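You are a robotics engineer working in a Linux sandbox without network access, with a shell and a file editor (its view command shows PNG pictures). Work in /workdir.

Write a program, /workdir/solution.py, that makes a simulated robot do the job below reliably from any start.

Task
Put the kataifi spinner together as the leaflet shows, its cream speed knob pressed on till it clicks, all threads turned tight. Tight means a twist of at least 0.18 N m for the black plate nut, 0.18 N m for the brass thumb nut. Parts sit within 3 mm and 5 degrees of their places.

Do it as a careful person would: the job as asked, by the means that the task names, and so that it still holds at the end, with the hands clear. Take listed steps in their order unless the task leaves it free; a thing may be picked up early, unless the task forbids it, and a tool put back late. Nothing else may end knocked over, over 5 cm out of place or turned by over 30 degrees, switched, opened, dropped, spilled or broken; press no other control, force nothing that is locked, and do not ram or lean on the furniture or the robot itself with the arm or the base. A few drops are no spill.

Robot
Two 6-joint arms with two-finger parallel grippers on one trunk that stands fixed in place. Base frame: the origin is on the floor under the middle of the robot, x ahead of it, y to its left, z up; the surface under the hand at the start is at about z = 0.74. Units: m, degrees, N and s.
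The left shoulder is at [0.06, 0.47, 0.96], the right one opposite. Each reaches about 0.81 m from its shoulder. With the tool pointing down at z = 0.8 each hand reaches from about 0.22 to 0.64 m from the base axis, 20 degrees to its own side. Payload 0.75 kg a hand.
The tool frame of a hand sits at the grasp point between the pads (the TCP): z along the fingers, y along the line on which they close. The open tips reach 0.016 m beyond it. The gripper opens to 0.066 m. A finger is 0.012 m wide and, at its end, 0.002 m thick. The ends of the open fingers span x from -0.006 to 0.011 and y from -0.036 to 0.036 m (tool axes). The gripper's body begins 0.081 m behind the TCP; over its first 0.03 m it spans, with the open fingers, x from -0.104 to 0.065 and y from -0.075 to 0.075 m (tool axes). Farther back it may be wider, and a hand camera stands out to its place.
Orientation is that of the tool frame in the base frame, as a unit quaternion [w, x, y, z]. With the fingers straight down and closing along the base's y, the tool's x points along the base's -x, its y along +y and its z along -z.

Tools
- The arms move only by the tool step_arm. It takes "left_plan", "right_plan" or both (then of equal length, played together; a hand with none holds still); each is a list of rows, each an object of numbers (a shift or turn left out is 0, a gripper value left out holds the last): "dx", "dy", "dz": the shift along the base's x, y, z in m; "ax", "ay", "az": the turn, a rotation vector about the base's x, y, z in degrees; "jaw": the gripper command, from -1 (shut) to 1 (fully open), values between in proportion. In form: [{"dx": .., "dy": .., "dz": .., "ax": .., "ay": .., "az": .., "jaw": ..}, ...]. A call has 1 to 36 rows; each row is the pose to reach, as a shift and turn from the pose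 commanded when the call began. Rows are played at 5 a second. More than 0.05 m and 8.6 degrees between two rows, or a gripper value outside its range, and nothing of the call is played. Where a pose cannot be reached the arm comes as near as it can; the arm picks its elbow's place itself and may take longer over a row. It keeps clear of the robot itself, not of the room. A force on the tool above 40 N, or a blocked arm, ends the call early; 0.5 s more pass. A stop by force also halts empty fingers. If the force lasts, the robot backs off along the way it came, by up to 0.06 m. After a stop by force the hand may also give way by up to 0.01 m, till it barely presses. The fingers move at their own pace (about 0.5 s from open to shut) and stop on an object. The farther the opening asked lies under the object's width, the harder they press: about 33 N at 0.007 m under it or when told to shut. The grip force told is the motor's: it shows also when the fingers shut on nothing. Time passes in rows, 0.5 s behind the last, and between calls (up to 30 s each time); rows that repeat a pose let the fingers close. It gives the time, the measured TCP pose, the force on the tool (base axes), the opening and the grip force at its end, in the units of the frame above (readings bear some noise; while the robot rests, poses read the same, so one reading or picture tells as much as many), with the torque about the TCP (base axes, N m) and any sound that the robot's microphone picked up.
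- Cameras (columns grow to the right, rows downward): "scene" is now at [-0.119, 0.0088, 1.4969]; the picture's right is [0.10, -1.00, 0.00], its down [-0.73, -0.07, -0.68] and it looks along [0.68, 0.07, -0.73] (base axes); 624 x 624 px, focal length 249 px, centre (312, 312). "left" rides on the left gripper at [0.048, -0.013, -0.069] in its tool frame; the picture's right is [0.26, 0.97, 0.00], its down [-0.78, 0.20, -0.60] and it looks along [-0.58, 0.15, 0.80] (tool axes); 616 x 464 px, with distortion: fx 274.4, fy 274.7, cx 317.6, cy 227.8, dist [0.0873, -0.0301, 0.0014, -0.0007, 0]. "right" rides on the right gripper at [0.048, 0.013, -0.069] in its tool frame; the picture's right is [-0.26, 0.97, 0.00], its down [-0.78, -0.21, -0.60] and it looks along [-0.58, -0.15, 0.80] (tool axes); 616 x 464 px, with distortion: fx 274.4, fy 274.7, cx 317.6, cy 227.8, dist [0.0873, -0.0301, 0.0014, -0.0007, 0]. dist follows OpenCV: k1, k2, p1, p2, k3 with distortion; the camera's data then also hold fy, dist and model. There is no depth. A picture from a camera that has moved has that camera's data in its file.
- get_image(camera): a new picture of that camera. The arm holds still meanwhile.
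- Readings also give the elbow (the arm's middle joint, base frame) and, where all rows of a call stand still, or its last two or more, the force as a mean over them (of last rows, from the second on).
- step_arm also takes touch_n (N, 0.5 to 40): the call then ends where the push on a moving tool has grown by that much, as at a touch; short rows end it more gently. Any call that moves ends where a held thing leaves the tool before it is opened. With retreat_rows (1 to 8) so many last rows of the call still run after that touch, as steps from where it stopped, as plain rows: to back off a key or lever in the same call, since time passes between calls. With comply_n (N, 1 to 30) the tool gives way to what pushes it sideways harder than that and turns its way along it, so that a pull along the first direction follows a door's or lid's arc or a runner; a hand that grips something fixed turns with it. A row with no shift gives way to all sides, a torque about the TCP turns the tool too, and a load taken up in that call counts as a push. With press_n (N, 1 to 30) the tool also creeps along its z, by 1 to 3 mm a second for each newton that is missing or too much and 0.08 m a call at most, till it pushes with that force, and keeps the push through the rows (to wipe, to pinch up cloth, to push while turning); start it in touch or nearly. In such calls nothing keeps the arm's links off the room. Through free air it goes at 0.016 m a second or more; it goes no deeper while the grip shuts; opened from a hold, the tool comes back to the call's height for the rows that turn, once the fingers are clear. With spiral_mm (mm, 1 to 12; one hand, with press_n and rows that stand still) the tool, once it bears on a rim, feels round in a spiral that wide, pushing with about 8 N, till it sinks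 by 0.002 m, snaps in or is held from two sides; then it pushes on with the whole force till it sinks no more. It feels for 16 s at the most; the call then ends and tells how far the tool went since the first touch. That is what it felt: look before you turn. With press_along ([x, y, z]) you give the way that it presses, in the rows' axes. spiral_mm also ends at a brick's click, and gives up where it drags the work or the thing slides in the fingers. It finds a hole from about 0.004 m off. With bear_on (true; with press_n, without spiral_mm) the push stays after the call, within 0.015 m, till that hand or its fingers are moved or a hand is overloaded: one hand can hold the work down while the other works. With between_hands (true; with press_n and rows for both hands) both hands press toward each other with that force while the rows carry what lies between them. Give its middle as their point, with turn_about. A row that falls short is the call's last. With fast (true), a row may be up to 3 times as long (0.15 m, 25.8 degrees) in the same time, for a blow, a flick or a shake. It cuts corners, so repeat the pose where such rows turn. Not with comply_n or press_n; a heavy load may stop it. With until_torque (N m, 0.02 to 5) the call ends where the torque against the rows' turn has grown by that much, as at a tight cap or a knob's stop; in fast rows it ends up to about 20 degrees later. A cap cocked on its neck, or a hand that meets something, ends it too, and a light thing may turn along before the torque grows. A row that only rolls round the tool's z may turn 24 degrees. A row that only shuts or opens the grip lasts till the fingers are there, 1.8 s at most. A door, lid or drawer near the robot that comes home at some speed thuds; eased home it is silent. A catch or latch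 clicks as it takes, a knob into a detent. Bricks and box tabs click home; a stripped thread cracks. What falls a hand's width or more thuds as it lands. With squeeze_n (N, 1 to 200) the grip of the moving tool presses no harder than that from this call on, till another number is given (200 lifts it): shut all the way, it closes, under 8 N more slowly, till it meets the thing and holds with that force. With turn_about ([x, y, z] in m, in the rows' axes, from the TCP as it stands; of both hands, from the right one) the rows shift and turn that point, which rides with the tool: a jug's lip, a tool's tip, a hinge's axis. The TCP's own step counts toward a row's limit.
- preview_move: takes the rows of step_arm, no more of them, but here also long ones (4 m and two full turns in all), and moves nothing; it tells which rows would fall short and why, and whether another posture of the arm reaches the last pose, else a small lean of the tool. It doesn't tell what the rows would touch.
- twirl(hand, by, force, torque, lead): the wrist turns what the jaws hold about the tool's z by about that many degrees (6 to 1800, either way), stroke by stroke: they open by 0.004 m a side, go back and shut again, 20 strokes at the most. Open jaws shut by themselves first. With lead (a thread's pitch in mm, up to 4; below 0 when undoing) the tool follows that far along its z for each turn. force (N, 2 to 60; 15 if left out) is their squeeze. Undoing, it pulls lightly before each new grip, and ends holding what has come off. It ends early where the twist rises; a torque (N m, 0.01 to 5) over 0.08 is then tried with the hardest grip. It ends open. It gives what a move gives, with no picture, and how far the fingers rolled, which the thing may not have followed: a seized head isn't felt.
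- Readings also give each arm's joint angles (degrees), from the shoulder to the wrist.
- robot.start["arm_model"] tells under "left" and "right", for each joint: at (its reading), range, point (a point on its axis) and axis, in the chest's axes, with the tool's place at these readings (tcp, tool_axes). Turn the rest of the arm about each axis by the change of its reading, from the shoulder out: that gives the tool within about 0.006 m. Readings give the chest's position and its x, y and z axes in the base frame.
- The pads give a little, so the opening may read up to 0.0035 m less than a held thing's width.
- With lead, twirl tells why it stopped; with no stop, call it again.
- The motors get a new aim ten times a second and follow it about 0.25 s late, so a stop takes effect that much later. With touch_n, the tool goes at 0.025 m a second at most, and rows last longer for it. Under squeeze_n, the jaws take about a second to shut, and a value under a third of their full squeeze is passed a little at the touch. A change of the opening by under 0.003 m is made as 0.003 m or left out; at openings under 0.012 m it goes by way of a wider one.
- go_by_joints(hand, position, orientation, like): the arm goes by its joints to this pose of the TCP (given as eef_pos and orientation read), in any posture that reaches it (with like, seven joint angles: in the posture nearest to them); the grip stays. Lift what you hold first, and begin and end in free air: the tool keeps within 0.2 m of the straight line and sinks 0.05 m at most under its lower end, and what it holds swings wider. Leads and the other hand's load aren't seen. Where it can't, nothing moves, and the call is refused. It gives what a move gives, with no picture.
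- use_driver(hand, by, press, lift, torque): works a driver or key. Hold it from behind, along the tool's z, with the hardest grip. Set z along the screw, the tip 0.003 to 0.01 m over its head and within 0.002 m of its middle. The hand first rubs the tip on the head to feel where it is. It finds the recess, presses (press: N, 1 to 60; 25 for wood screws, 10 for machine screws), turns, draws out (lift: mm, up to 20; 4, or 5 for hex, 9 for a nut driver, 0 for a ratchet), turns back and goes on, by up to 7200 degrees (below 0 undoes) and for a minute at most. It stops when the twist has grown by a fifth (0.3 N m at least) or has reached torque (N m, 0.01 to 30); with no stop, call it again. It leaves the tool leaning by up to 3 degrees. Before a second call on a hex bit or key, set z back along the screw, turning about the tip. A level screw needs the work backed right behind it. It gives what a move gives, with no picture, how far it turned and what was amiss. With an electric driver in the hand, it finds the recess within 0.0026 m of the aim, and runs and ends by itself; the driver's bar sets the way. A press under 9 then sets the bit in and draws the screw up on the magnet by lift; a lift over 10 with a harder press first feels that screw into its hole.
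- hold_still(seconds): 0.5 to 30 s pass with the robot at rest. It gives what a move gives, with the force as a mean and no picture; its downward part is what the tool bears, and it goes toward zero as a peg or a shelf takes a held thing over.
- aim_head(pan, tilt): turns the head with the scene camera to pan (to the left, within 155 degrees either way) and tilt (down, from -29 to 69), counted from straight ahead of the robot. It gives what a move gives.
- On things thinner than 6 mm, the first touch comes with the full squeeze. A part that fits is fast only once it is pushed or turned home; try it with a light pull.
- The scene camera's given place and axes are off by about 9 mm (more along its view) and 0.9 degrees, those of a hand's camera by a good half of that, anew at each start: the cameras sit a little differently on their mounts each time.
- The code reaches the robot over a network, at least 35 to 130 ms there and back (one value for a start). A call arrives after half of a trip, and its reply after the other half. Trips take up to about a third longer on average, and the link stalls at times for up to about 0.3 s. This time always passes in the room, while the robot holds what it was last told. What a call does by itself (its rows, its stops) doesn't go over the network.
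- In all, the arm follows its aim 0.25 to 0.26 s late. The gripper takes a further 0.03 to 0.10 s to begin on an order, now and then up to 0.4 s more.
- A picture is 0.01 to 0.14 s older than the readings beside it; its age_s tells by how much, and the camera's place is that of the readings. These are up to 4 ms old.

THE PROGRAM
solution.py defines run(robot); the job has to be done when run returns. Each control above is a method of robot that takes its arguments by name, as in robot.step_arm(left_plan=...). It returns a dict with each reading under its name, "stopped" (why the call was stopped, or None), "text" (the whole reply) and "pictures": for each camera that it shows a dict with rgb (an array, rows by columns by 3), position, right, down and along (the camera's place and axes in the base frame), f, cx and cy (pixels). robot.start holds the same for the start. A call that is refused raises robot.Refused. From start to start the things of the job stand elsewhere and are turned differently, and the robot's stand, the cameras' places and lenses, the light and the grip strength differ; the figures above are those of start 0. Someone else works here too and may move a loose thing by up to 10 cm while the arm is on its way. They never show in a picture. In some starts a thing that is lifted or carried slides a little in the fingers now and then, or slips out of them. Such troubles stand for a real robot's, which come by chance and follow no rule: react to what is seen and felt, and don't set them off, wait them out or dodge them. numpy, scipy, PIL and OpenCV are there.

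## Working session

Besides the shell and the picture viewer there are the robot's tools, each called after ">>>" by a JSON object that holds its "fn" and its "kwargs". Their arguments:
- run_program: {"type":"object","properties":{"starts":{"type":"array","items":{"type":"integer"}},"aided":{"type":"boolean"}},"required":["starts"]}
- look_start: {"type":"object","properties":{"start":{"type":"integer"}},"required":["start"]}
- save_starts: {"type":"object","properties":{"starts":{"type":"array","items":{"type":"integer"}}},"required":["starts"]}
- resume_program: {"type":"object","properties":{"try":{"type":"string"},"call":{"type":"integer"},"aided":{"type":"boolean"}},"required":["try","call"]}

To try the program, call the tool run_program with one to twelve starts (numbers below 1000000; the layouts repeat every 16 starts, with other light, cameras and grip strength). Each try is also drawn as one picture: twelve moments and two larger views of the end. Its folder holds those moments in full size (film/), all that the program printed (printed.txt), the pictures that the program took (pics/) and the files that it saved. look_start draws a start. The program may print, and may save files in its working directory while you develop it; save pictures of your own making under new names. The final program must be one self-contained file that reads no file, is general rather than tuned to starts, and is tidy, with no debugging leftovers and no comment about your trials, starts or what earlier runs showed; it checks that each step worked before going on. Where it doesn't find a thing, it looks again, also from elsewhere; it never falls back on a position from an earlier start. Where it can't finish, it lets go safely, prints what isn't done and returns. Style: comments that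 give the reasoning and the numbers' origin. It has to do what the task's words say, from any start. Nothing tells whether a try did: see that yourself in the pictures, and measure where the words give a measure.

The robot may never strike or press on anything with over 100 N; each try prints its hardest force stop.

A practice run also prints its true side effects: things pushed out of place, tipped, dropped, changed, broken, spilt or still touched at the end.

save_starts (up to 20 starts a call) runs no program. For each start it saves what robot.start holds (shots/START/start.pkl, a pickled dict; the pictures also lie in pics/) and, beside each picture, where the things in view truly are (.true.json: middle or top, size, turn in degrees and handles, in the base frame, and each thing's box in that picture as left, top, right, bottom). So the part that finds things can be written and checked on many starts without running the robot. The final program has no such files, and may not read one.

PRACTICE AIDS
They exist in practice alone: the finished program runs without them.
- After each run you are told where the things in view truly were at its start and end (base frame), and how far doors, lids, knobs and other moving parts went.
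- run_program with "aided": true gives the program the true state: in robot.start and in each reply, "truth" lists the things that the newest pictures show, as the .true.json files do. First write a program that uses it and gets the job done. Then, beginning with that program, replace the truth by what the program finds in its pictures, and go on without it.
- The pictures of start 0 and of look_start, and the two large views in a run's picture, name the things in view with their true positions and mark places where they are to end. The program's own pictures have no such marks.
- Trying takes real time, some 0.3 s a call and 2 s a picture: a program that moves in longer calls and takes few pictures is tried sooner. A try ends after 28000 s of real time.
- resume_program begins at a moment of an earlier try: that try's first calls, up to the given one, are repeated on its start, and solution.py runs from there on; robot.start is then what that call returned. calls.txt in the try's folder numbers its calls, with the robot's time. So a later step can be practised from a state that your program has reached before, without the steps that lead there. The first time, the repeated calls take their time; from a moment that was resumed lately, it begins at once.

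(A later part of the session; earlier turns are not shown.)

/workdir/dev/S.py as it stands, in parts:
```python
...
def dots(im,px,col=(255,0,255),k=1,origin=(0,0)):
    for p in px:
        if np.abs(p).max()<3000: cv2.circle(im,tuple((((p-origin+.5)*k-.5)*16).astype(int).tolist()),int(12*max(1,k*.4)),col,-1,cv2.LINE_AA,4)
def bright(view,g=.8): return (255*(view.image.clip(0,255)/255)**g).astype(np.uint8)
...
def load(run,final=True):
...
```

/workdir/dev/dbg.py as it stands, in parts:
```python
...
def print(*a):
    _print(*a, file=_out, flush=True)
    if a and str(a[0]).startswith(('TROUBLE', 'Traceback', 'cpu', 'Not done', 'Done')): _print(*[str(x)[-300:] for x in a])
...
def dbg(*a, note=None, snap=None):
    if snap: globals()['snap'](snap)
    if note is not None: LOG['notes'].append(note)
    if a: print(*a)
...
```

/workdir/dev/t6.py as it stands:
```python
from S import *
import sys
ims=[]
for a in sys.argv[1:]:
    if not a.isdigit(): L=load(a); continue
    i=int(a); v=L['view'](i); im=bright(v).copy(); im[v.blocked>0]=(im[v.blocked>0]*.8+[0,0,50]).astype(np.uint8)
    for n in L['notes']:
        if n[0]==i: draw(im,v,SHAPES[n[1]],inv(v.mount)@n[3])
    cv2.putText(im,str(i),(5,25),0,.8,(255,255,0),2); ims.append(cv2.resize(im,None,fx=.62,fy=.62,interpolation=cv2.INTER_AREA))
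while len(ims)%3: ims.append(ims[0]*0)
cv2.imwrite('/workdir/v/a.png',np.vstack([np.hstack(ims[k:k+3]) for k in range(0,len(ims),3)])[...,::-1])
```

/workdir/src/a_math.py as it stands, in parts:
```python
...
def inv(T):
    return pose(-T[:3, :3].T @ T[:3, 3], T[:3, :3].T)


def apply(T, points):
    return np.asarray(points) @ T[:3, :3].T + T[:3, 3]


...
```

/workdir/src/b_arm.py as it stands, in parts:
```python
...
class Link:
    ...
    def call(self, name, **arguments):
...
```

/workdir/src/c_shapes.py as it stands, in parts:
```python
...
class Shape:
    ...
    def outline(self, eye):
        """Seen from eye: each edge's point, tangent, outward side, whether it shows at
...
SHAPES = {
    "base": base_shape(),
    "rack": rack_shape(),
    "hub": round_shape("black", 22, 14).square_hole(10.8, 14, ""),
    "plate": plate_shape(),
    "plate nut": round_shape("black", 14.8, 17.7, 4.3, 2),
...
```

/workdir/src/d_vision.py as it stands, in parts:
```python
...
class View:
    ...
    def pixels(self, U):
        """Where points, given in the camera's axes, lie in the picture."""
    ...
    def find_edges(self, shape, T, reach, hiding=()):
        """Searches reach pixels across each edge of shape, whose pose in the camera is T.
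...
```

```bash
cd /workdir; sed -n '337,372p' runs/025_start52/dbg.txt | cut -c1-150 | awk 'NR<16 || NR>20'; sed -n '517,534p;573,594p' runs/025_start52/dbg.txt | cut -c1-130 | awk 'NR%2==0 || /True|>>/'
```

```text
      stroke 1800 12 [ 0.1 -0.1 -3.9] 0.0258 0.17 False
      stroke 1920 12 [-0.4 -0.2 -3.6] 0.0258 0.19 False
      stroke 2040 12 [-0.2  0.4 -2.7] 0.0258 0.3 False
   >> 912 1633.3 step_arm stopped in row 5 (right hand): the torque grew by the amount asked; the commanded pose is now the measured one
      stroke 2160 2 [ 0.  -0.2 -2.9] 0.0258 -0.17 True
      stroke 2180 12 [-0.1  0.1 -3.5] 0.0264 0.42 False
      stroke 2300 12 [-0.3 -0.  -2.1] 0.0264 0.41 False
      stroke 2420 12 [-0.   0.2 -1.3] 0.0262 0.42 False
      stroke 2540 12 [ 0.3 -0.1 -1.5] 0.0262 0.43 False
      stroke 2660 12 [ 0.4  0.2 -0.9] 0.0262 0.41 False
      stroke 2780 12 [ 0.4  0.4 -1.7] 0.0264 0.48 False
      stroke 2900 12 [-0.2  0.2 -1.8] 0.0262 0.45 False
      stroke 3020 12 [-0.2  0.5 -1.4] 0.026 0.43 False
      stroke 3140 12 [ 0.4 -0.2 -1.6] 0.026 0.44 False
   base 132 1.0 8 [ 0.2 -0.3 -0.  -0.   0.  -0.1]
tighten thumb nut right 120 lean 10
      stroke 0 12 [-0.9 -0.1 -3.9] 0.0262 0.42 False
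      stroke 120 12 [-0.  -0.2 -3.3] 0.0262 0.48 False
      stroke 240 12 [-0.3 -0.5 -2.6] 0.0262 0.5 False
      stroke 360 12 [ 0.1 -0.3 -2.4] 0.026 0.55 False
      stroke 480 12 [ 0.1 -0.3 -2.7] 0.026 0.54 False
      stroke 600 12 [-0.1 -0.4 -2.4] 0.0258 0.45 False
      stroke 720 12 [-0.3 -0.1 -2.3] 0.0258 0.49 False
      stroke 840 12 [-0.2 -0.6 -2.1] 0.0258 0.51 False
      stroke 960 12 [-0.2 -0.1 -2.1] 0.0258 0.48 False
      stroke 1080 12 [ 0.3 -0.1 -2.9] 0.0258 0.49 False
      stroke 1200 12 [ 0.  -0.1 -2.7] 0.0258 0.49 False
      stroke 1320 12 [ 0.2 -0.4 -1.9] 0.0258 0.54 False
      stroke 1440 12 [-0.3 -0.3 -2.5] 0.0258 0.51 False
      stroke 1560 12 [-0.2 -0.3 -2.3] 0.0258 0.48 False
      stroke 1680 12 [-0.6 -0.  -2.9] 0.0258 0.48 False
      stroke 210 21 [-1.7 -1.  -8.7] 0.0257 0.19 False
      stroke 630 21 [ 0.  -0.5 -9.4] 0.0258 0.12 False
      stroke 1050 21 [-1.3 -0.7 -6. ] 0.0258 0.12 False
      stroke 1470 21 [-0.3 -0.2 -3.1] 0.0257 0.14 False
      stroke 1890 21 [-0.2  0.5 -0.7] 0.0257 0.16 False
   >> 1683 3476.7 step_arm stopped in row 17 (left hand): the torque grew by the amount asked; the commanded pose is now the measu
      stroke 2100 8 [-0.4 -0.6 -3.4] 0.0258 -0.1 True
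      stroke 2390 21 [-0.4 -1.  -2.1] 0.0262 0.4 False
      stroke 2810 21 [-0.7 -0.9 -1.2] 0.0253 0.23 False
   base 152 0.68 34 [-0.1  0.2 -0.9  0.   0.   0.2]
      stroke 210 21 [ 0.3  0.  -1.7] 0.0258 0.25 False
      stroke 630 21 [ 0.1  0.6 -0.3] 0.0252 0.35 False
   >> 1916 4125.4 step_arm stopped in row 14 (left hand): the torque grew by the amount asked; the commanded pose is now the measu
      stroke 840 7 [ 0.4  0.3 -2. ] 0.026 -0.1 True
      stroke 1120 21 [-0.3 -0.  -1.5] 0.0257 0.2 False
      stroke 1540 21 [-0.   1.   0.1] 0.0257 0.12 False
      stroke 1960 21 [-0.5 -0.7 -4. ] 0.026 0.16 False
      stroke 2380 21 [-0.2 -0.3 -3.4] 0.026 0.17 False
   >> 1985 4343.3 step_arm stopped in row 9 (left hand): the torque grew by the amount asked; the commanded pose is now the measur
      stroke 2800 4 [-0.6  0.1  0.5] 0.0258 -0.08 True
   >> 1991 4353.2 step_arm stopped in row 13 (left hand): the torque grew by the amount asked; the commanded pose is now the measu
      stroke 2840 4 [ 0.6  0.4 -1.6] 0.0262 -0.15 True
   >> 1997 4359.6 step_arm stopped in row 4 (left hand): the torque grew by the amount asked; the commanded pose is now the measur
      stroke 2880 1 [ 0.9  0.5 -1.7] 0.0257 -0.19 True
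   base 156 0.94 16 [-0.7 -0.2 -0.2 -0.  -0.   0. ]
```

```bash
cd /workdir; for r in runs/02[45]_*; do echo -n "${r: -2} grip "; grep -h "closed" $r/dbg.txt | awk '{s+=$3;n++} END{printf "%.1f ", s/n}'; awk '/^tighten/{printf "| %s%s ", substr($2,1,1), substr($4,1,1)} /stroke/{n++; if($NF=="True") printf "%s+%s ",$2,$3}' $r/dbg.txt | cut -c1-170; echo; done
```

```text
32 grip 32.2 | pl 2100+7 2170+1 | tr 2100+9 2190+0 | tl 2160+3 2190+0 

33 grip 29.0 | pl 2080+10 2180+1 | tr 2160+1 2350+2 2460+2 2480+2 | tl 2160+3 2190+0 

34 grip 29.0 | pl 2160+3 2430+1 2440+1 | tr 2200+5 2250+3 | tl 2160+1 2170+2 

35 grip 33.0 
37 grip 22.0 | pr 2160+2 2180+3 

38 grip 27.1 | pr 2160+2 2180+3 | tr 2160+1 2410+2 2670+2 2690+5 2740+2 | tl 2160+4 2200+1 

39 grip 33.0 | pr 2160+1 2170+1 | tr 2160+2 2180+3 | tl 2100+10 2200+1 

40 grip 32.2 | pl 2100+10 2200+1 

43 grip 33.0 | pr 2080+14 2220+2 | tr 2160+3 2190+1 | tl 2160+3 2190+1 

44 grip 25.0 | pr 2080+14 2220+2 | tr 2160+2 2420+3 2690+0 2930+4 2970+0 | tl 2080+8 2160+2 

46 grip 33.0 | pl 2080+10 2180+1 | tr 2210+2 2230+3 | tl 2160+1 2170+1 

47 grip 33.0 | pr 2160+0 2160+0 | tr 2080+10 2180+1 | tl 2080+10 2180+1 

50 grip 27.0 | pl 2160+3 2190+8 | pl 0+0 240+0 240+0 | tr 2200+5 2250+6 3010+0 3010+3 | tl 2160+3 2190+1 

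51 grip 26.0 | pr 2100+9 2190+3 | tr 2160+2 2420+11 2530+2 | tl 2200+4 2340+1 2350+1 

52 grip 26.0 | pl 2090+8 2170+0 | tr 2160+2 | tr | tr | tr | tr 2280+1 2290+1 | tl 2100+8 | tl 840+3 1080+3 1530+3 2190+3 2220+9 | tl 840+7 2800+4 2840+4 2880+1 

53 grip 29.1 | pr 2160+0 2160+4 2200+1 | tr 2160+1 2170+1 | tl 2160+4 2200+1 

55 grip 33.0 | pr 2160+3 2190+0 | tr 2160+1 2170+2 | tl 2200+2 2320+6 2380+3 

56 grip 30.9 | pl 2100+7 2170+1 

57 grip 29.0 | pl 2100+8 2180+3 | tr 2160+2 2270+2 | tr 90+0 | tr 90+3 120+1 | tl 2160+2 2180+2 

58 grip 33.0 | pl 2160+2 2180+2 | tr 2100+9 2400+1 2410+1 | tl 2160+2 2180+2 

59 grip 32.8 | pr 2080+12 2200+0 | tr 2160+4 2200+1 | tl 2160+4 2200+1 

61 grip 32.1 | pr | pr 480+2 500+0 | tr 2160+4 2200+1 | tl 2160+3 2190+0 

62 grip 28.9 | pl 2100+8 2180+2 | tr 2210+2 2360+4 2400+3 

63 grip 33.0 | pr 2080+7 2150+1 | tr 2210+3 2500+0 2500+0 | tl 2080+12 2200+0 
```

```bash
cd /workdir; echo == 50; grep -B7 -A6 "passed its limit" runs/025_start50/dbg.txt | cut -c1-170 | head -16; echo == 61; grep -B12 -A3 "TROUBLE" runs/025_start61/dbg.txt | cut -c1-150 | head -18; echo == 57;  grep -B14 -A3 "TROUBLE the nozzle is not on" runs/025_start57/dbg.txt | cut -c1-150;  grep -B3 -A3 "TROUBLE found no" runs/025_start57/dbg.txt | cut -c1-150
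```

```text
== 50
      stroke 960 24 [ 0.1 -0.1 -6.9] 0.0285 0.17 False
      stroke 1200 24 [ 0.3  0.5 -6.1] 0.0285 0.15 False
      stroke 1440 24 [ 0.5  0.5 -4.5] 0.0285 0.15 False
      stroke 1680 24 [ 0.3  0.6 -3. ] 0.0285 0.17 False
      stroke 1920 24 [-0.1 -0.  -2.6] 0.0285 0.17 False
   >> 286 550.2 step_arm stopped in row 6 (left hand): the torque grew by the amount asked; the commanded pose is now the measured one
      stroke 2160 3 [ 0.8  0.4 -1.9] 0.0285 -0.5 True
   >> 292 564.5 step_arm stopped in row 25 (left hand): the force on the tool passed its limit at 40 N (the readings are from after the stop); the commanded pose is now t
      stroke 2190 8 [ 0.1 -0.5 -2.3] 0.0243 -0.24 True
== trouble call 293 t 565.5 view 53
TROUBLE stopped in row 25 (left hand): the force on the tool passed its limit at 40 N (the readings are from after the stop); the commanded pose is now the measured one 
   base 53 0.8 49 [-0.1 -0.1  0.4 -0.   0.  -0.1]
   SEAT plate nut 53 0.97 30 [-0.1 -0.2 -0.6  0.1  0.1 -0. ] TRUE(0,0,86.0) tilt 0 yaw -14 base [0.505, 0.1],-90.0
tighten plate nut left 240 lean 5
   >> 309 587.2 step_arm stopped in row 3 (left hand): the torque grew by the amount asked; the commanded pose is now the measured one
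      stroke 0 0 [-0.6  0.4 -1.5] 0.0289 -0.21 True
== 61
   SEAT plate nut 44 0.74 23 [ 0.1  0.2  6.9  0.3 -0.1  0. ] TRUE(0,0,93.0) tilt 0 yaw 164 base [0.471, -0.05],-88.0
tighten plate nut right 190 lean 5
      stroke 0 19 [-0.9 -0.4 -8.6] 0.0288 0.17 False
      stroke 190 19 [ -1.8  -4.6 -11.5] 0.0284 0.21 False
      stroke 380 19 [-1.1  0.1 -5.6] 0.0288 0.19 False
      stroke 570 19 [ -1.6  -4.3 -10.5] 0.0288 0.11 False
      stroke 760 19 [ -1.2  -4.6 -10.7] 0.0284 0.17 False
      stroke 950 19 [-0.9 -0.3 -3.7] 0.0288 0.15 False
      stroke 1140 19 [-1.4 -3.3 -7.3] 0.0288 0.12 False
      stroke 1330 19 [-1.5 -1.2 -6.2] 0.0284 0.14 False
      stroke 1520 19 [-1.1  0.  -0.9] 0.0284 0.09 False
== trouble call 273 t 487.1 view 45
TROUBLE the plate nut did not come between the fingers 
   base 45 0.96 46 [ 0.6 -1.1  0.  -0.1 -0.  -0.1]
   BASE MOVED
   SEAT plate nut 45 0.77 24 [ 0.4 -0.2  1.5 -0.4 -0.2 -0. ] TRUE(0,0,88.0) tilt 0 yaw -100 base [0.471, -0.05],-88.0
== 57
      at [-0.1  0.1 36.3 -0.   0.1  0.1] [-3.8, 3.7, 3.4]
      at [ 1.9  1.7  1.8 -0.1 -0.7  0.3] [-6.7, 5.9, 7.8]
   in hand 126 0.19 6 [ 2.9 -0.1  8.5  0.  -2.7 -0. ]
      at [ 1.9  1.7  1.8 -0.1 -0.7  0.3] [-6.7, 5.9, 7.8]
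== after nozzle call 703 t 1122.7 view 127
   base 127 0.72 40 [ 0.8 -0.   0.2 -0.   0.   0.1]
   BASE MOVED
   SEAT nozzle 127 0.0 0 [0. 0. 0. 0. 0. 0.] TRUE(-37,0,88.0) tilt 0 yaw 171 base [0.529, 0.081],-88.0
   base 128 0.83 46 [-0.2 -0.5  0.  -0.   0.  -0.1]
   SEAT nozzle 128 0.08 2 [ 0.   0.   7.4  0.1  0.1 -0. ] TRUE(-37,0,88.0) tilt 0 yaw 171 base [0.529, 0.081],-88.0
   base 129 0.96 26 [-0.6 -0.1 -0.2  0.  -0.  -0.1]
   SEAT nozzle 129 0.06 2 [-0.   0.1 -0.1  0.1  0.  -0. ] TRUE(-37,0,88.0) tilt 0 yaw 171 base [0.529, 0.081],-88.0
   LOST nozzle [0.53 0.14 0.85]
== trouble call 713 t 1131.7 view 130
TROUBLE the nozzle is not on its seat 
search ['nozzle'] [0.39 0.  ] [0.67 0.28] 8
search ['nozzle'] [ 0.25 -0.5 ] [0.73 0.66] 4
== after nozzle call 782 t 1208.3 view 153
   closed 0.013 29.1 [ 1.2 -0.4  0.3  0.2  0.4  0.1]
   in hand 185 0.29 10 [ 0.6 -0.1 -0.4  0.  -0.3 -0.1]
== trouble call 923 t 1435.5 view 186
TROUBLE found no clear way 
   in hand 186 0.14 5 [ 0.5 -0.   0.9  0.   0.2 -0. ]
   in hand 187 0.17 6 [ 1.2 -0.   0.1  0.   0.  -0. ]
== over nozzle call 933 t 1451.6 view 188
```

```bash
cd /workdir/dev; grep "SEAT nozzle\|^pick nozzle" ../runs/025_start57/dbg.txt | cut -c1-110; OMP_NUM_THREADS=1 python t6.py 025_start57 126 127 128 129 185 186
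```

```text
pick nozzle left 0.4 lean 17 cam high [ 10.  29. 115.   5.  52.   9.] 30
   SEAT nozzle 103 0.87 20 [-0.1  0.1 -0.1  0.1 -0.   0. ] TRUE(-87,-1,88.0) tilt 0 yaw 75 base [0.529, 0.081]
pick nozzle left 0.4 lean 17 cam high [-31.  29. 115.  30.  34.  85.] 30
   SEAT nozzle 109 0.91 21 [ 0.2  0.3  0.8 -0.5  0.3 -0. ] TRUE(-37,0,88.0) tilt 0 yaw 173 base [0.529, 0.081]
pick nozzle left 0.4 lean 12 cam high [-34.  33. 105.   3.  54.   8.] 30
   SEAT nozzle 115 0.91 20 [ 0.4 -0.1  0.8  0.7  0.6  0. ] TRUE(36,1,88.0) tilt 0 yaw 163 base [0.529, 0.081],
pick nozzle left 1.1 lean 33 cam high [ -7.  21. 148. -85.  32. -37.] 30
   SEAT nozzle 121 0.87 20 [ 0.2  0.1  1.4 -0.2  0.2  0. ] TRUE(86,1,88.0) tilt 0 yaw 140 base [0.529, 0.081],
pick nozzle left 3.6 lean 11 cam low [ -59.   33.  105.    5.   52. -112.] 30
   SEAT nozzle 127 0.0 0 [0. 0. 0. 0. 0. 0.] TRUE(-37,0,88.0) tilt 0 yaw 171 base [0.529, 0.081],-88.0
   SEAT nozzle 128 0.08 2 [ 0.   0.   7.4  0.1  0.1 -0. ] TRUE(-37,0,88.0) tilt 0 yaw 171 base [0.529, 0.081],
   SEAT nozzle 129 0.06 2 [-0.   0.1 -0.1  0.1  0.  -0. ] TRUE(-37,0,88.0) tilt 0 yaw 171 base [0.529, 0.081],
pick nozzle left 2.9 lean 17 cam high [ -47.   36.  101.  -15.   28. -144.] 30
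   SEAT nozzle 163 0.83 19 [ 0.3 -0.2  0.8  1.1  1.2 -0. ] TRUE(-61,1,88.0) tilt 0 yaw 164 base [0.529, 0.081]
   SEAT nozzle 164 0.0 0 [0. 0. 0. 0. 0. 0.] TRUE(36,1,88.0) tilt 0 yaw 164 base [0.529, 0.081],-88.0
   SEAT nozzle 165 0.0 0 [ 0.  0.  0. -0.  0.  0.] TRUE(36,1,88.0) tilt 0 yaw 164 base [0.529, 0.081],-88.0
   SEAT nozzle 166 0.05 2 [ 0.1 -0.  24.8  0.   0.1 -0. ] TRUE(36,1,88.0) tilt 0 yaw 164 base [0.529, 0.081],-
pick nozzle left 9.0 lean 9 cam low [-30.  57.  42.  -6.  74. -28.] 30
pick nozzle left 2.7 lean 17 cam high [-11.  45.  82. -19.  59. -65.] 30
   SEAT nozzle 194 0.96 22 [ 0.2  0.1  1.5  0.3  0.4 -0. ] TRUE(62,1,88.0) tilt 0 yaw 76 base [0.529, 0.081],-
```

View /workdir/v/a.png

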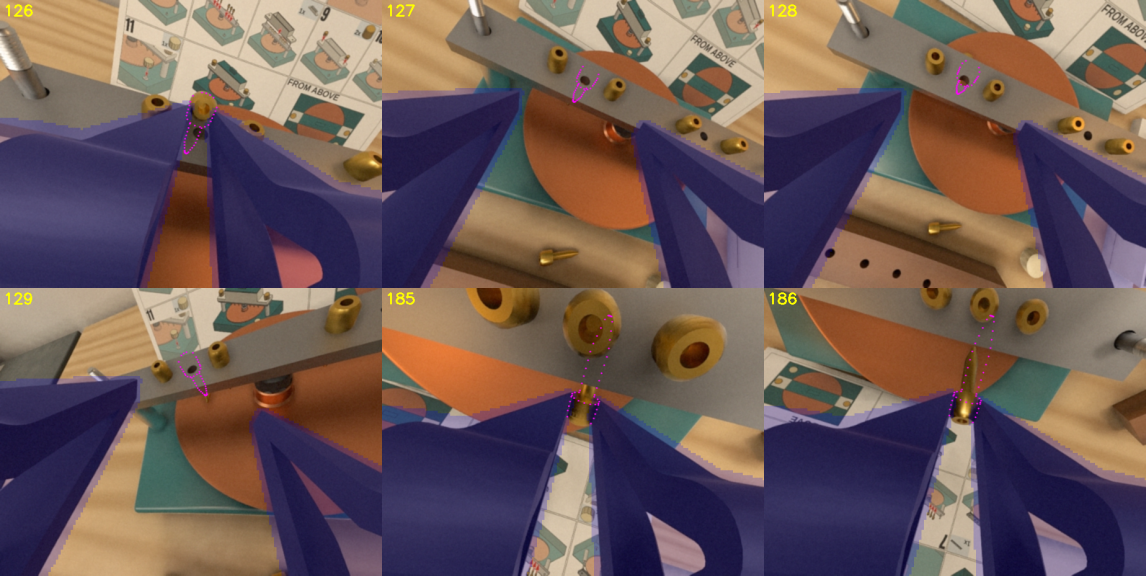

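```bash
cd /workdir; cat > dev/stat.py <<'E'
import sys,glob,re,collections,numpy as np
st=collections.defaultdict(lambda:[0,0,0,[]])
for f in sorted(sum((glob.glob(f'/workdir/runs/{a}_*/dbg.txt') for a in sys.argv[1:]),[])):
    for m in re.finditer(r'== over (\D+) call[^\n]*\n(.*?)(?=\n==|\Z)',open(f).read(),re.S):
        at=[np.array(x.split(),float) for x in re.findall(r' at \[(.*?)\]',m[2])]
        if len(at)<2 or at[0][2]<6: continue
        s=st[m[1]]; s[0]+=1; s[1]+='first touch' in m[2]; s[2]+=at[-1][2]>{'thumb nut':11,'plate nut':11,'knob':6}.get(m[1],4); s[3].append(np.hypot(*(at[1]-at[0])[:2]))
for k,s in st.items(): print(k,'n',s[0],'spiral',s[1],'high',s[2],'drift med %.1f max %.1f'%(np.median(s[3]),max(s[3])))
E
mv dev/stat.py dev/stats.py; python dev/stats.py 024 025; awk '/choose lid/{f=1} f{print; n++} n>44{exit}' runs/025_start52/dbg.txt | grep -v "^==\|base " | cut -c1-130
```

```text
hub n 24 spiral 5 high 0 drift med 1.8 max 3.4
plate n 23 spiral 10 high 0 drift med 1.1 max 3.2
plate nut n 23 spiral 3 high 0 drift med 1.0 max 3.7
sleeve n 46 spiral 26 high 0 drift med 1.1 max 5.0
bar n 21 spiral 6 high 0 drift med 1.0 max 3.0
nozzle n 126 spiral 8 high 0 drift med 1.8 max 4.6
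hopper n 21 spiral 9 high 0 drift med 1.3 max 3.5
thumb nut n 66 spiral 34 high 27 drift med 0.8 max 3.1
lid n 28 spiral 5 high 1 drift med 1.3 max 3.3
knob n 19 spiral 8 high 0 drift med 0.9 max 4.2
rack n 1 spiral 0 high 0 drift med 0.7 max 0.7
choose lid 9.8 ('right', 'lid', 'aside')
   confirm 157 (0.99, 75, array([ 0.2, -0.1, -0.3, -0.1, -0.2, -0.1]))
pick lid right 0.9 lean 0 cam high [  7.  33. 100.  -0.  46.  -6.] 30
   confirm 158 (0.87, 52, array([-0. ,  0.8, -0.4,  0.1, -0. ,  0.2]))
   closed 0.0133 26.7 [-0.   0.6  0.3 -0.2  0.1  0.7]
   in hand 159 0.66 27 [ 0.3  0.1  0.2  0.  -0.3  0. ]
   in hand 160 0.68 28 [ 0.3  0.1 -0.4  0.1  0.1  0.1]
      at [-0.6  0.1  2.3  0.2  0.2  0.2] [0.5, -1.8, 2.8]
      at [ 0.8 -1.  -0.3 -0.1 -0.2  0.1] [1.9, 1.5, 8.1]
   in hand 161 0.68 28 [-1.4 -0.1  0.2  0.1  0.3  0.2]
      at [ 2.1 -1.1 -0.5 -0.2  0.1 -0. ] [1.9, 1.5, 8.1]
choose lid 3.9 ('left', 'lid', 'direct')
   confirm 162 (0.84, 59, array([-0.3, -0.3, -0.8,  0.1,  0.1, -0. ]))
pick lid left 3.9 lean 50 cam low [-51.  42.  91. -83.  29. 110.] 30
   confirm 163 (0.72, 44, array([-0.8, -0.3, -0.4,  0. ,  0. , -0. ]))
   closed 0.0133 26.1 [-0.2  1.2 -0.4  0.  -0.2  0.1]
   in hand 164 0.53 17 [-3.3  0.6  2.  -0.5 -0.7  0.3]
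   in hand 165 0.69 22 [-1.3 -0.4  4.   0.2 -0.  -0.5]
      at [ 0.7 -0.3  8.7 -0.2 -0.2  0. ] [-13.6, 7.9, -1.1]
      at [-0.6 -3.3  5.6 -0.8  0.4  0.4] [2.9, -0.9, 6.0]
   >> 2075 4472.3 step_arm the left tool went since the first touch: [-0.004, 0.0006, -0.0026] | stopped in row 6 (left hand): it 
      at [-1.1  0.1  3.4 -1.8  1.4  1. ] [-12.1, 6.7, -1.4]
      at [-2.4 -1.2  3.1 -2.3  2.   1. ] [2.4, -0.9, 6.2]
   in hand 166 0.65 22 [ 1.3 -0.2 -2.3  0.3  2.8  0. ]
      at [ 1.3 -0.9  3.2 -2.1 -0.8  0.8] [2.4, -0.9, 6.2]
   in hand 167 0.6 21 [-1.6 -0.   1.8  0.2  0.9  0.5]
      at [ 0.4 -0.   8.6 -0.2 -0.  -0. ] [2.8, -0.4, 2.7]
      at [-0.9 -0.3  3.3 -0.2  0.4  0.1] [-3.0, 1.0, 5.0]
   in hand 168 0.51 20 [-2.7 -0.3  6.  -0.   2.  -0.4]
      at [-6.6  0.1  1.7  0.1 -1.6  0.3] [-3.0, 1.0, 5.0]
   in hand 169 0.51 20 [ 0.  -0.1  0.2  0.   0.  -0.1]
      at [-0.1 -0.3  9.5 -0.2 -0.  -0. ] [13.4, -6.6, -0.8]
      at [-1.7 -1.   1.9 -1.4  1.  -0.1] [5.8, -1.4, 7.0]
   in hand 170 0.74 28 [-0.5  0.4 -2.5 -0.5  2.4  0.3]
      at [ 1.  -1.5  3.2 -1.9 -1.4  0.2] [5.8, -1.4, 7.0]
TROUBLE the lid does not go into its place 
```

```bash
cd /workdir/dev; cat > t14.py <<'E'
from S import *
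L=load(sys.argv[1]); ims=[]
for i in map(int,sys.argv[2:]):
    v=L['view'](i); n=[n for n in L['notes'] if n[0]==i][0]; im=bright(v).copy(); T=inv(v.mount)@n[3]; sh=SHAPES[n[1]]
    k,pl,w=v.find_edges(sh,T,2); px=v.pixels(apply(T,sh.outline(inv(T)[:3,3])[0][k])); dots(im,px[w>0]); dots(im,px[w==0],(255,255,0)); ims.append(im)
cv2.imwrite('/workdir/v/a.png',np.hstack(ims)[...,::-1])
E
OMP_NUM_THREADS=1 python t14.py 025_start52 164 165; awk '/does not go into/{f=1} f{print; n++} n>36{exit}' ../runs/025_start52/dbg.txt | grep -v "^==\|base [0-9]" | cut -c1-130
```

```text
TROUBLE the lid does not go into its place 
   in hand 171 0.67 26 [-1.9  0.1  2.6 -0.1  0.4  0.2]
   in hand 172 0.72 26 [  6.3   0.  -10.3  -0.   -0.1  -0. ]
      at [ 0.2 -0.6  2.6  0.  -0.2  0.1] [-5.9, 7.7, 4.3]
      at [-2.7 -1.2  0.5 -0.2  0.6 -0.2] [-5.6, 7.0, 8.2]
   in hand 173 0.72 26 [ 0.3  0.1 -1.   0.1  0.6  0.4]
      at [-1.4 -1.4  0.8 -0.4 -0.  -0.5] [-5.6, 7.0, 8.2]
choose lid 4.5 ('left', 'lid', 'direct')
   confirm 174 (0.85, 60, array([ 3.2, -0.2, -1. , -0. ,  0.1,  0.1]))
pick lid left 4.5 lean 45 cam low [-52.  42.  88. -68.  29.  95.] 30
   confirm 175 (0.7, 42, array([-1.3,  0.3, -0.5, -0. , -0.1, -0.1]))
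   closed 0.0133 26.1 [-1.5  1.2 -0.5 -0.3 -0.2 -0.1]
   in hand 176 0.65 24 [-0.1  0.2  0.2 -0.7 -0.7 -0. ]
   in hand 177 0.66 23 [-1.6  0.3 -0.4 -0.5 -1.4 -0. ]
      at [ 0.6 -0.5  8.2 -0.1 -0.2  0. ] [12.0, -7.5, 0.8]
      at [-0.1 -1.4  1.1 -0.5  0.7  0.1] [13.4, -8.7, 6.6]
   in hand 178 0.6 21 [-0.1  0.1 -0.2 -0.6 -2.6 -0.3]
      at [-1.  -1.6  1.3 -0.7  3.4  0.8] [13.4, -8.7, 6.6]
   in hand 179 0.66 23 [ 0.1 -0.1 -0.1  0.   0.6  0.2]
      at [ 0.3 -0.7 11.2 -0.2 -0.1  0.1] [18.6, -11.0, 1.4]
      at [-1.  -0.8  1.4 -1.1  0.9  0.2] [15.9, -8.8, 5.7]
   in hand 180 0.6 21 [ 0.2 -0.1 -0.1 -0.1 -1.4  0. ]
      at [-1.2 -0.7  1.4 -1.2  2.3  0.2] [15.9, -8.8, 5.7]
   in hand 181 0.6 21 [-0.  -0.   0.4  0.5  0.3  0. ]
      at [ 0.9 -0.   6.7  0.  -0.2  0.3] [4.0, -1.4, 3.3]
      at [-0.9 -0.8  1.2 -0.4  0.2  0.2] [12.9, -6.4, 7.2]
   in hand 182 0.71 25 [ 0.4 -0.1  0.9  0.5  0.7  0.4]
      at [-0.9 -0.6  0.3 -0.2 -0.6 -0.4] [12.9, -6.4, 7.2]
```

View /workdir/v/a.png

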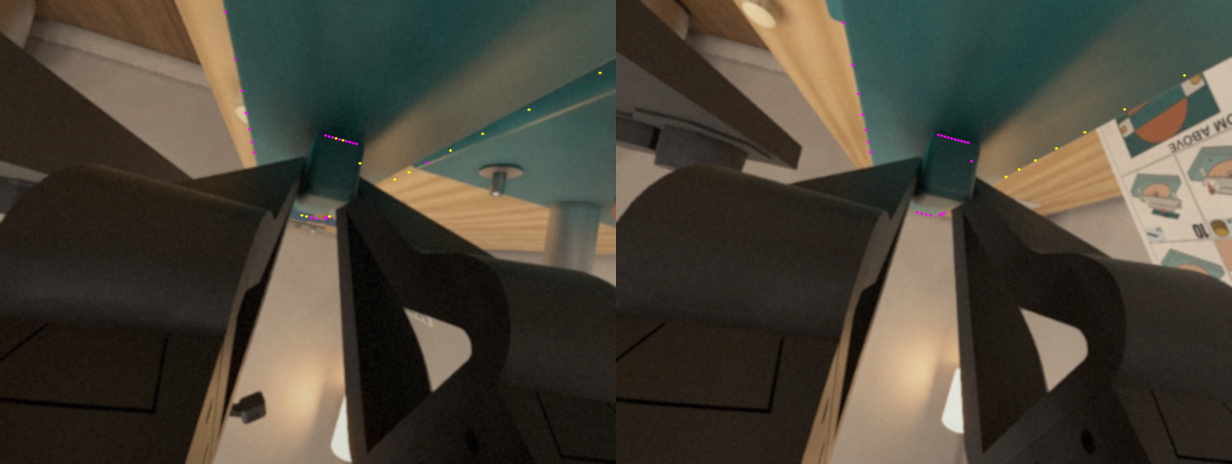

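```bash
cd /workdir; ls; wc -l src/*.py; ls runs | tail -20
```

```text
dev
pics
runs
shots
solution.py
src
start0
v
    89 src/a_math.py
   272 src/b_arm.py
   247 src/c_shapes.py
   241 src/d_vision.py
   143 src/e_calib.py
   175 src/f_parts.py
   262 src/g_room.py
   301 src/h_job.py
   346 src/i_job.py
   351 src/j_job.py
  2427 total
024_start37
024_start38
024_start39
024_start40
024_start43
024_start44
024_start46
024_start47
025_start50
025_start51
025_start52
025_start53
025_start55
025_start56
025_start57
025_start58
025_start59
025_start61
025_start62
025_start63
```

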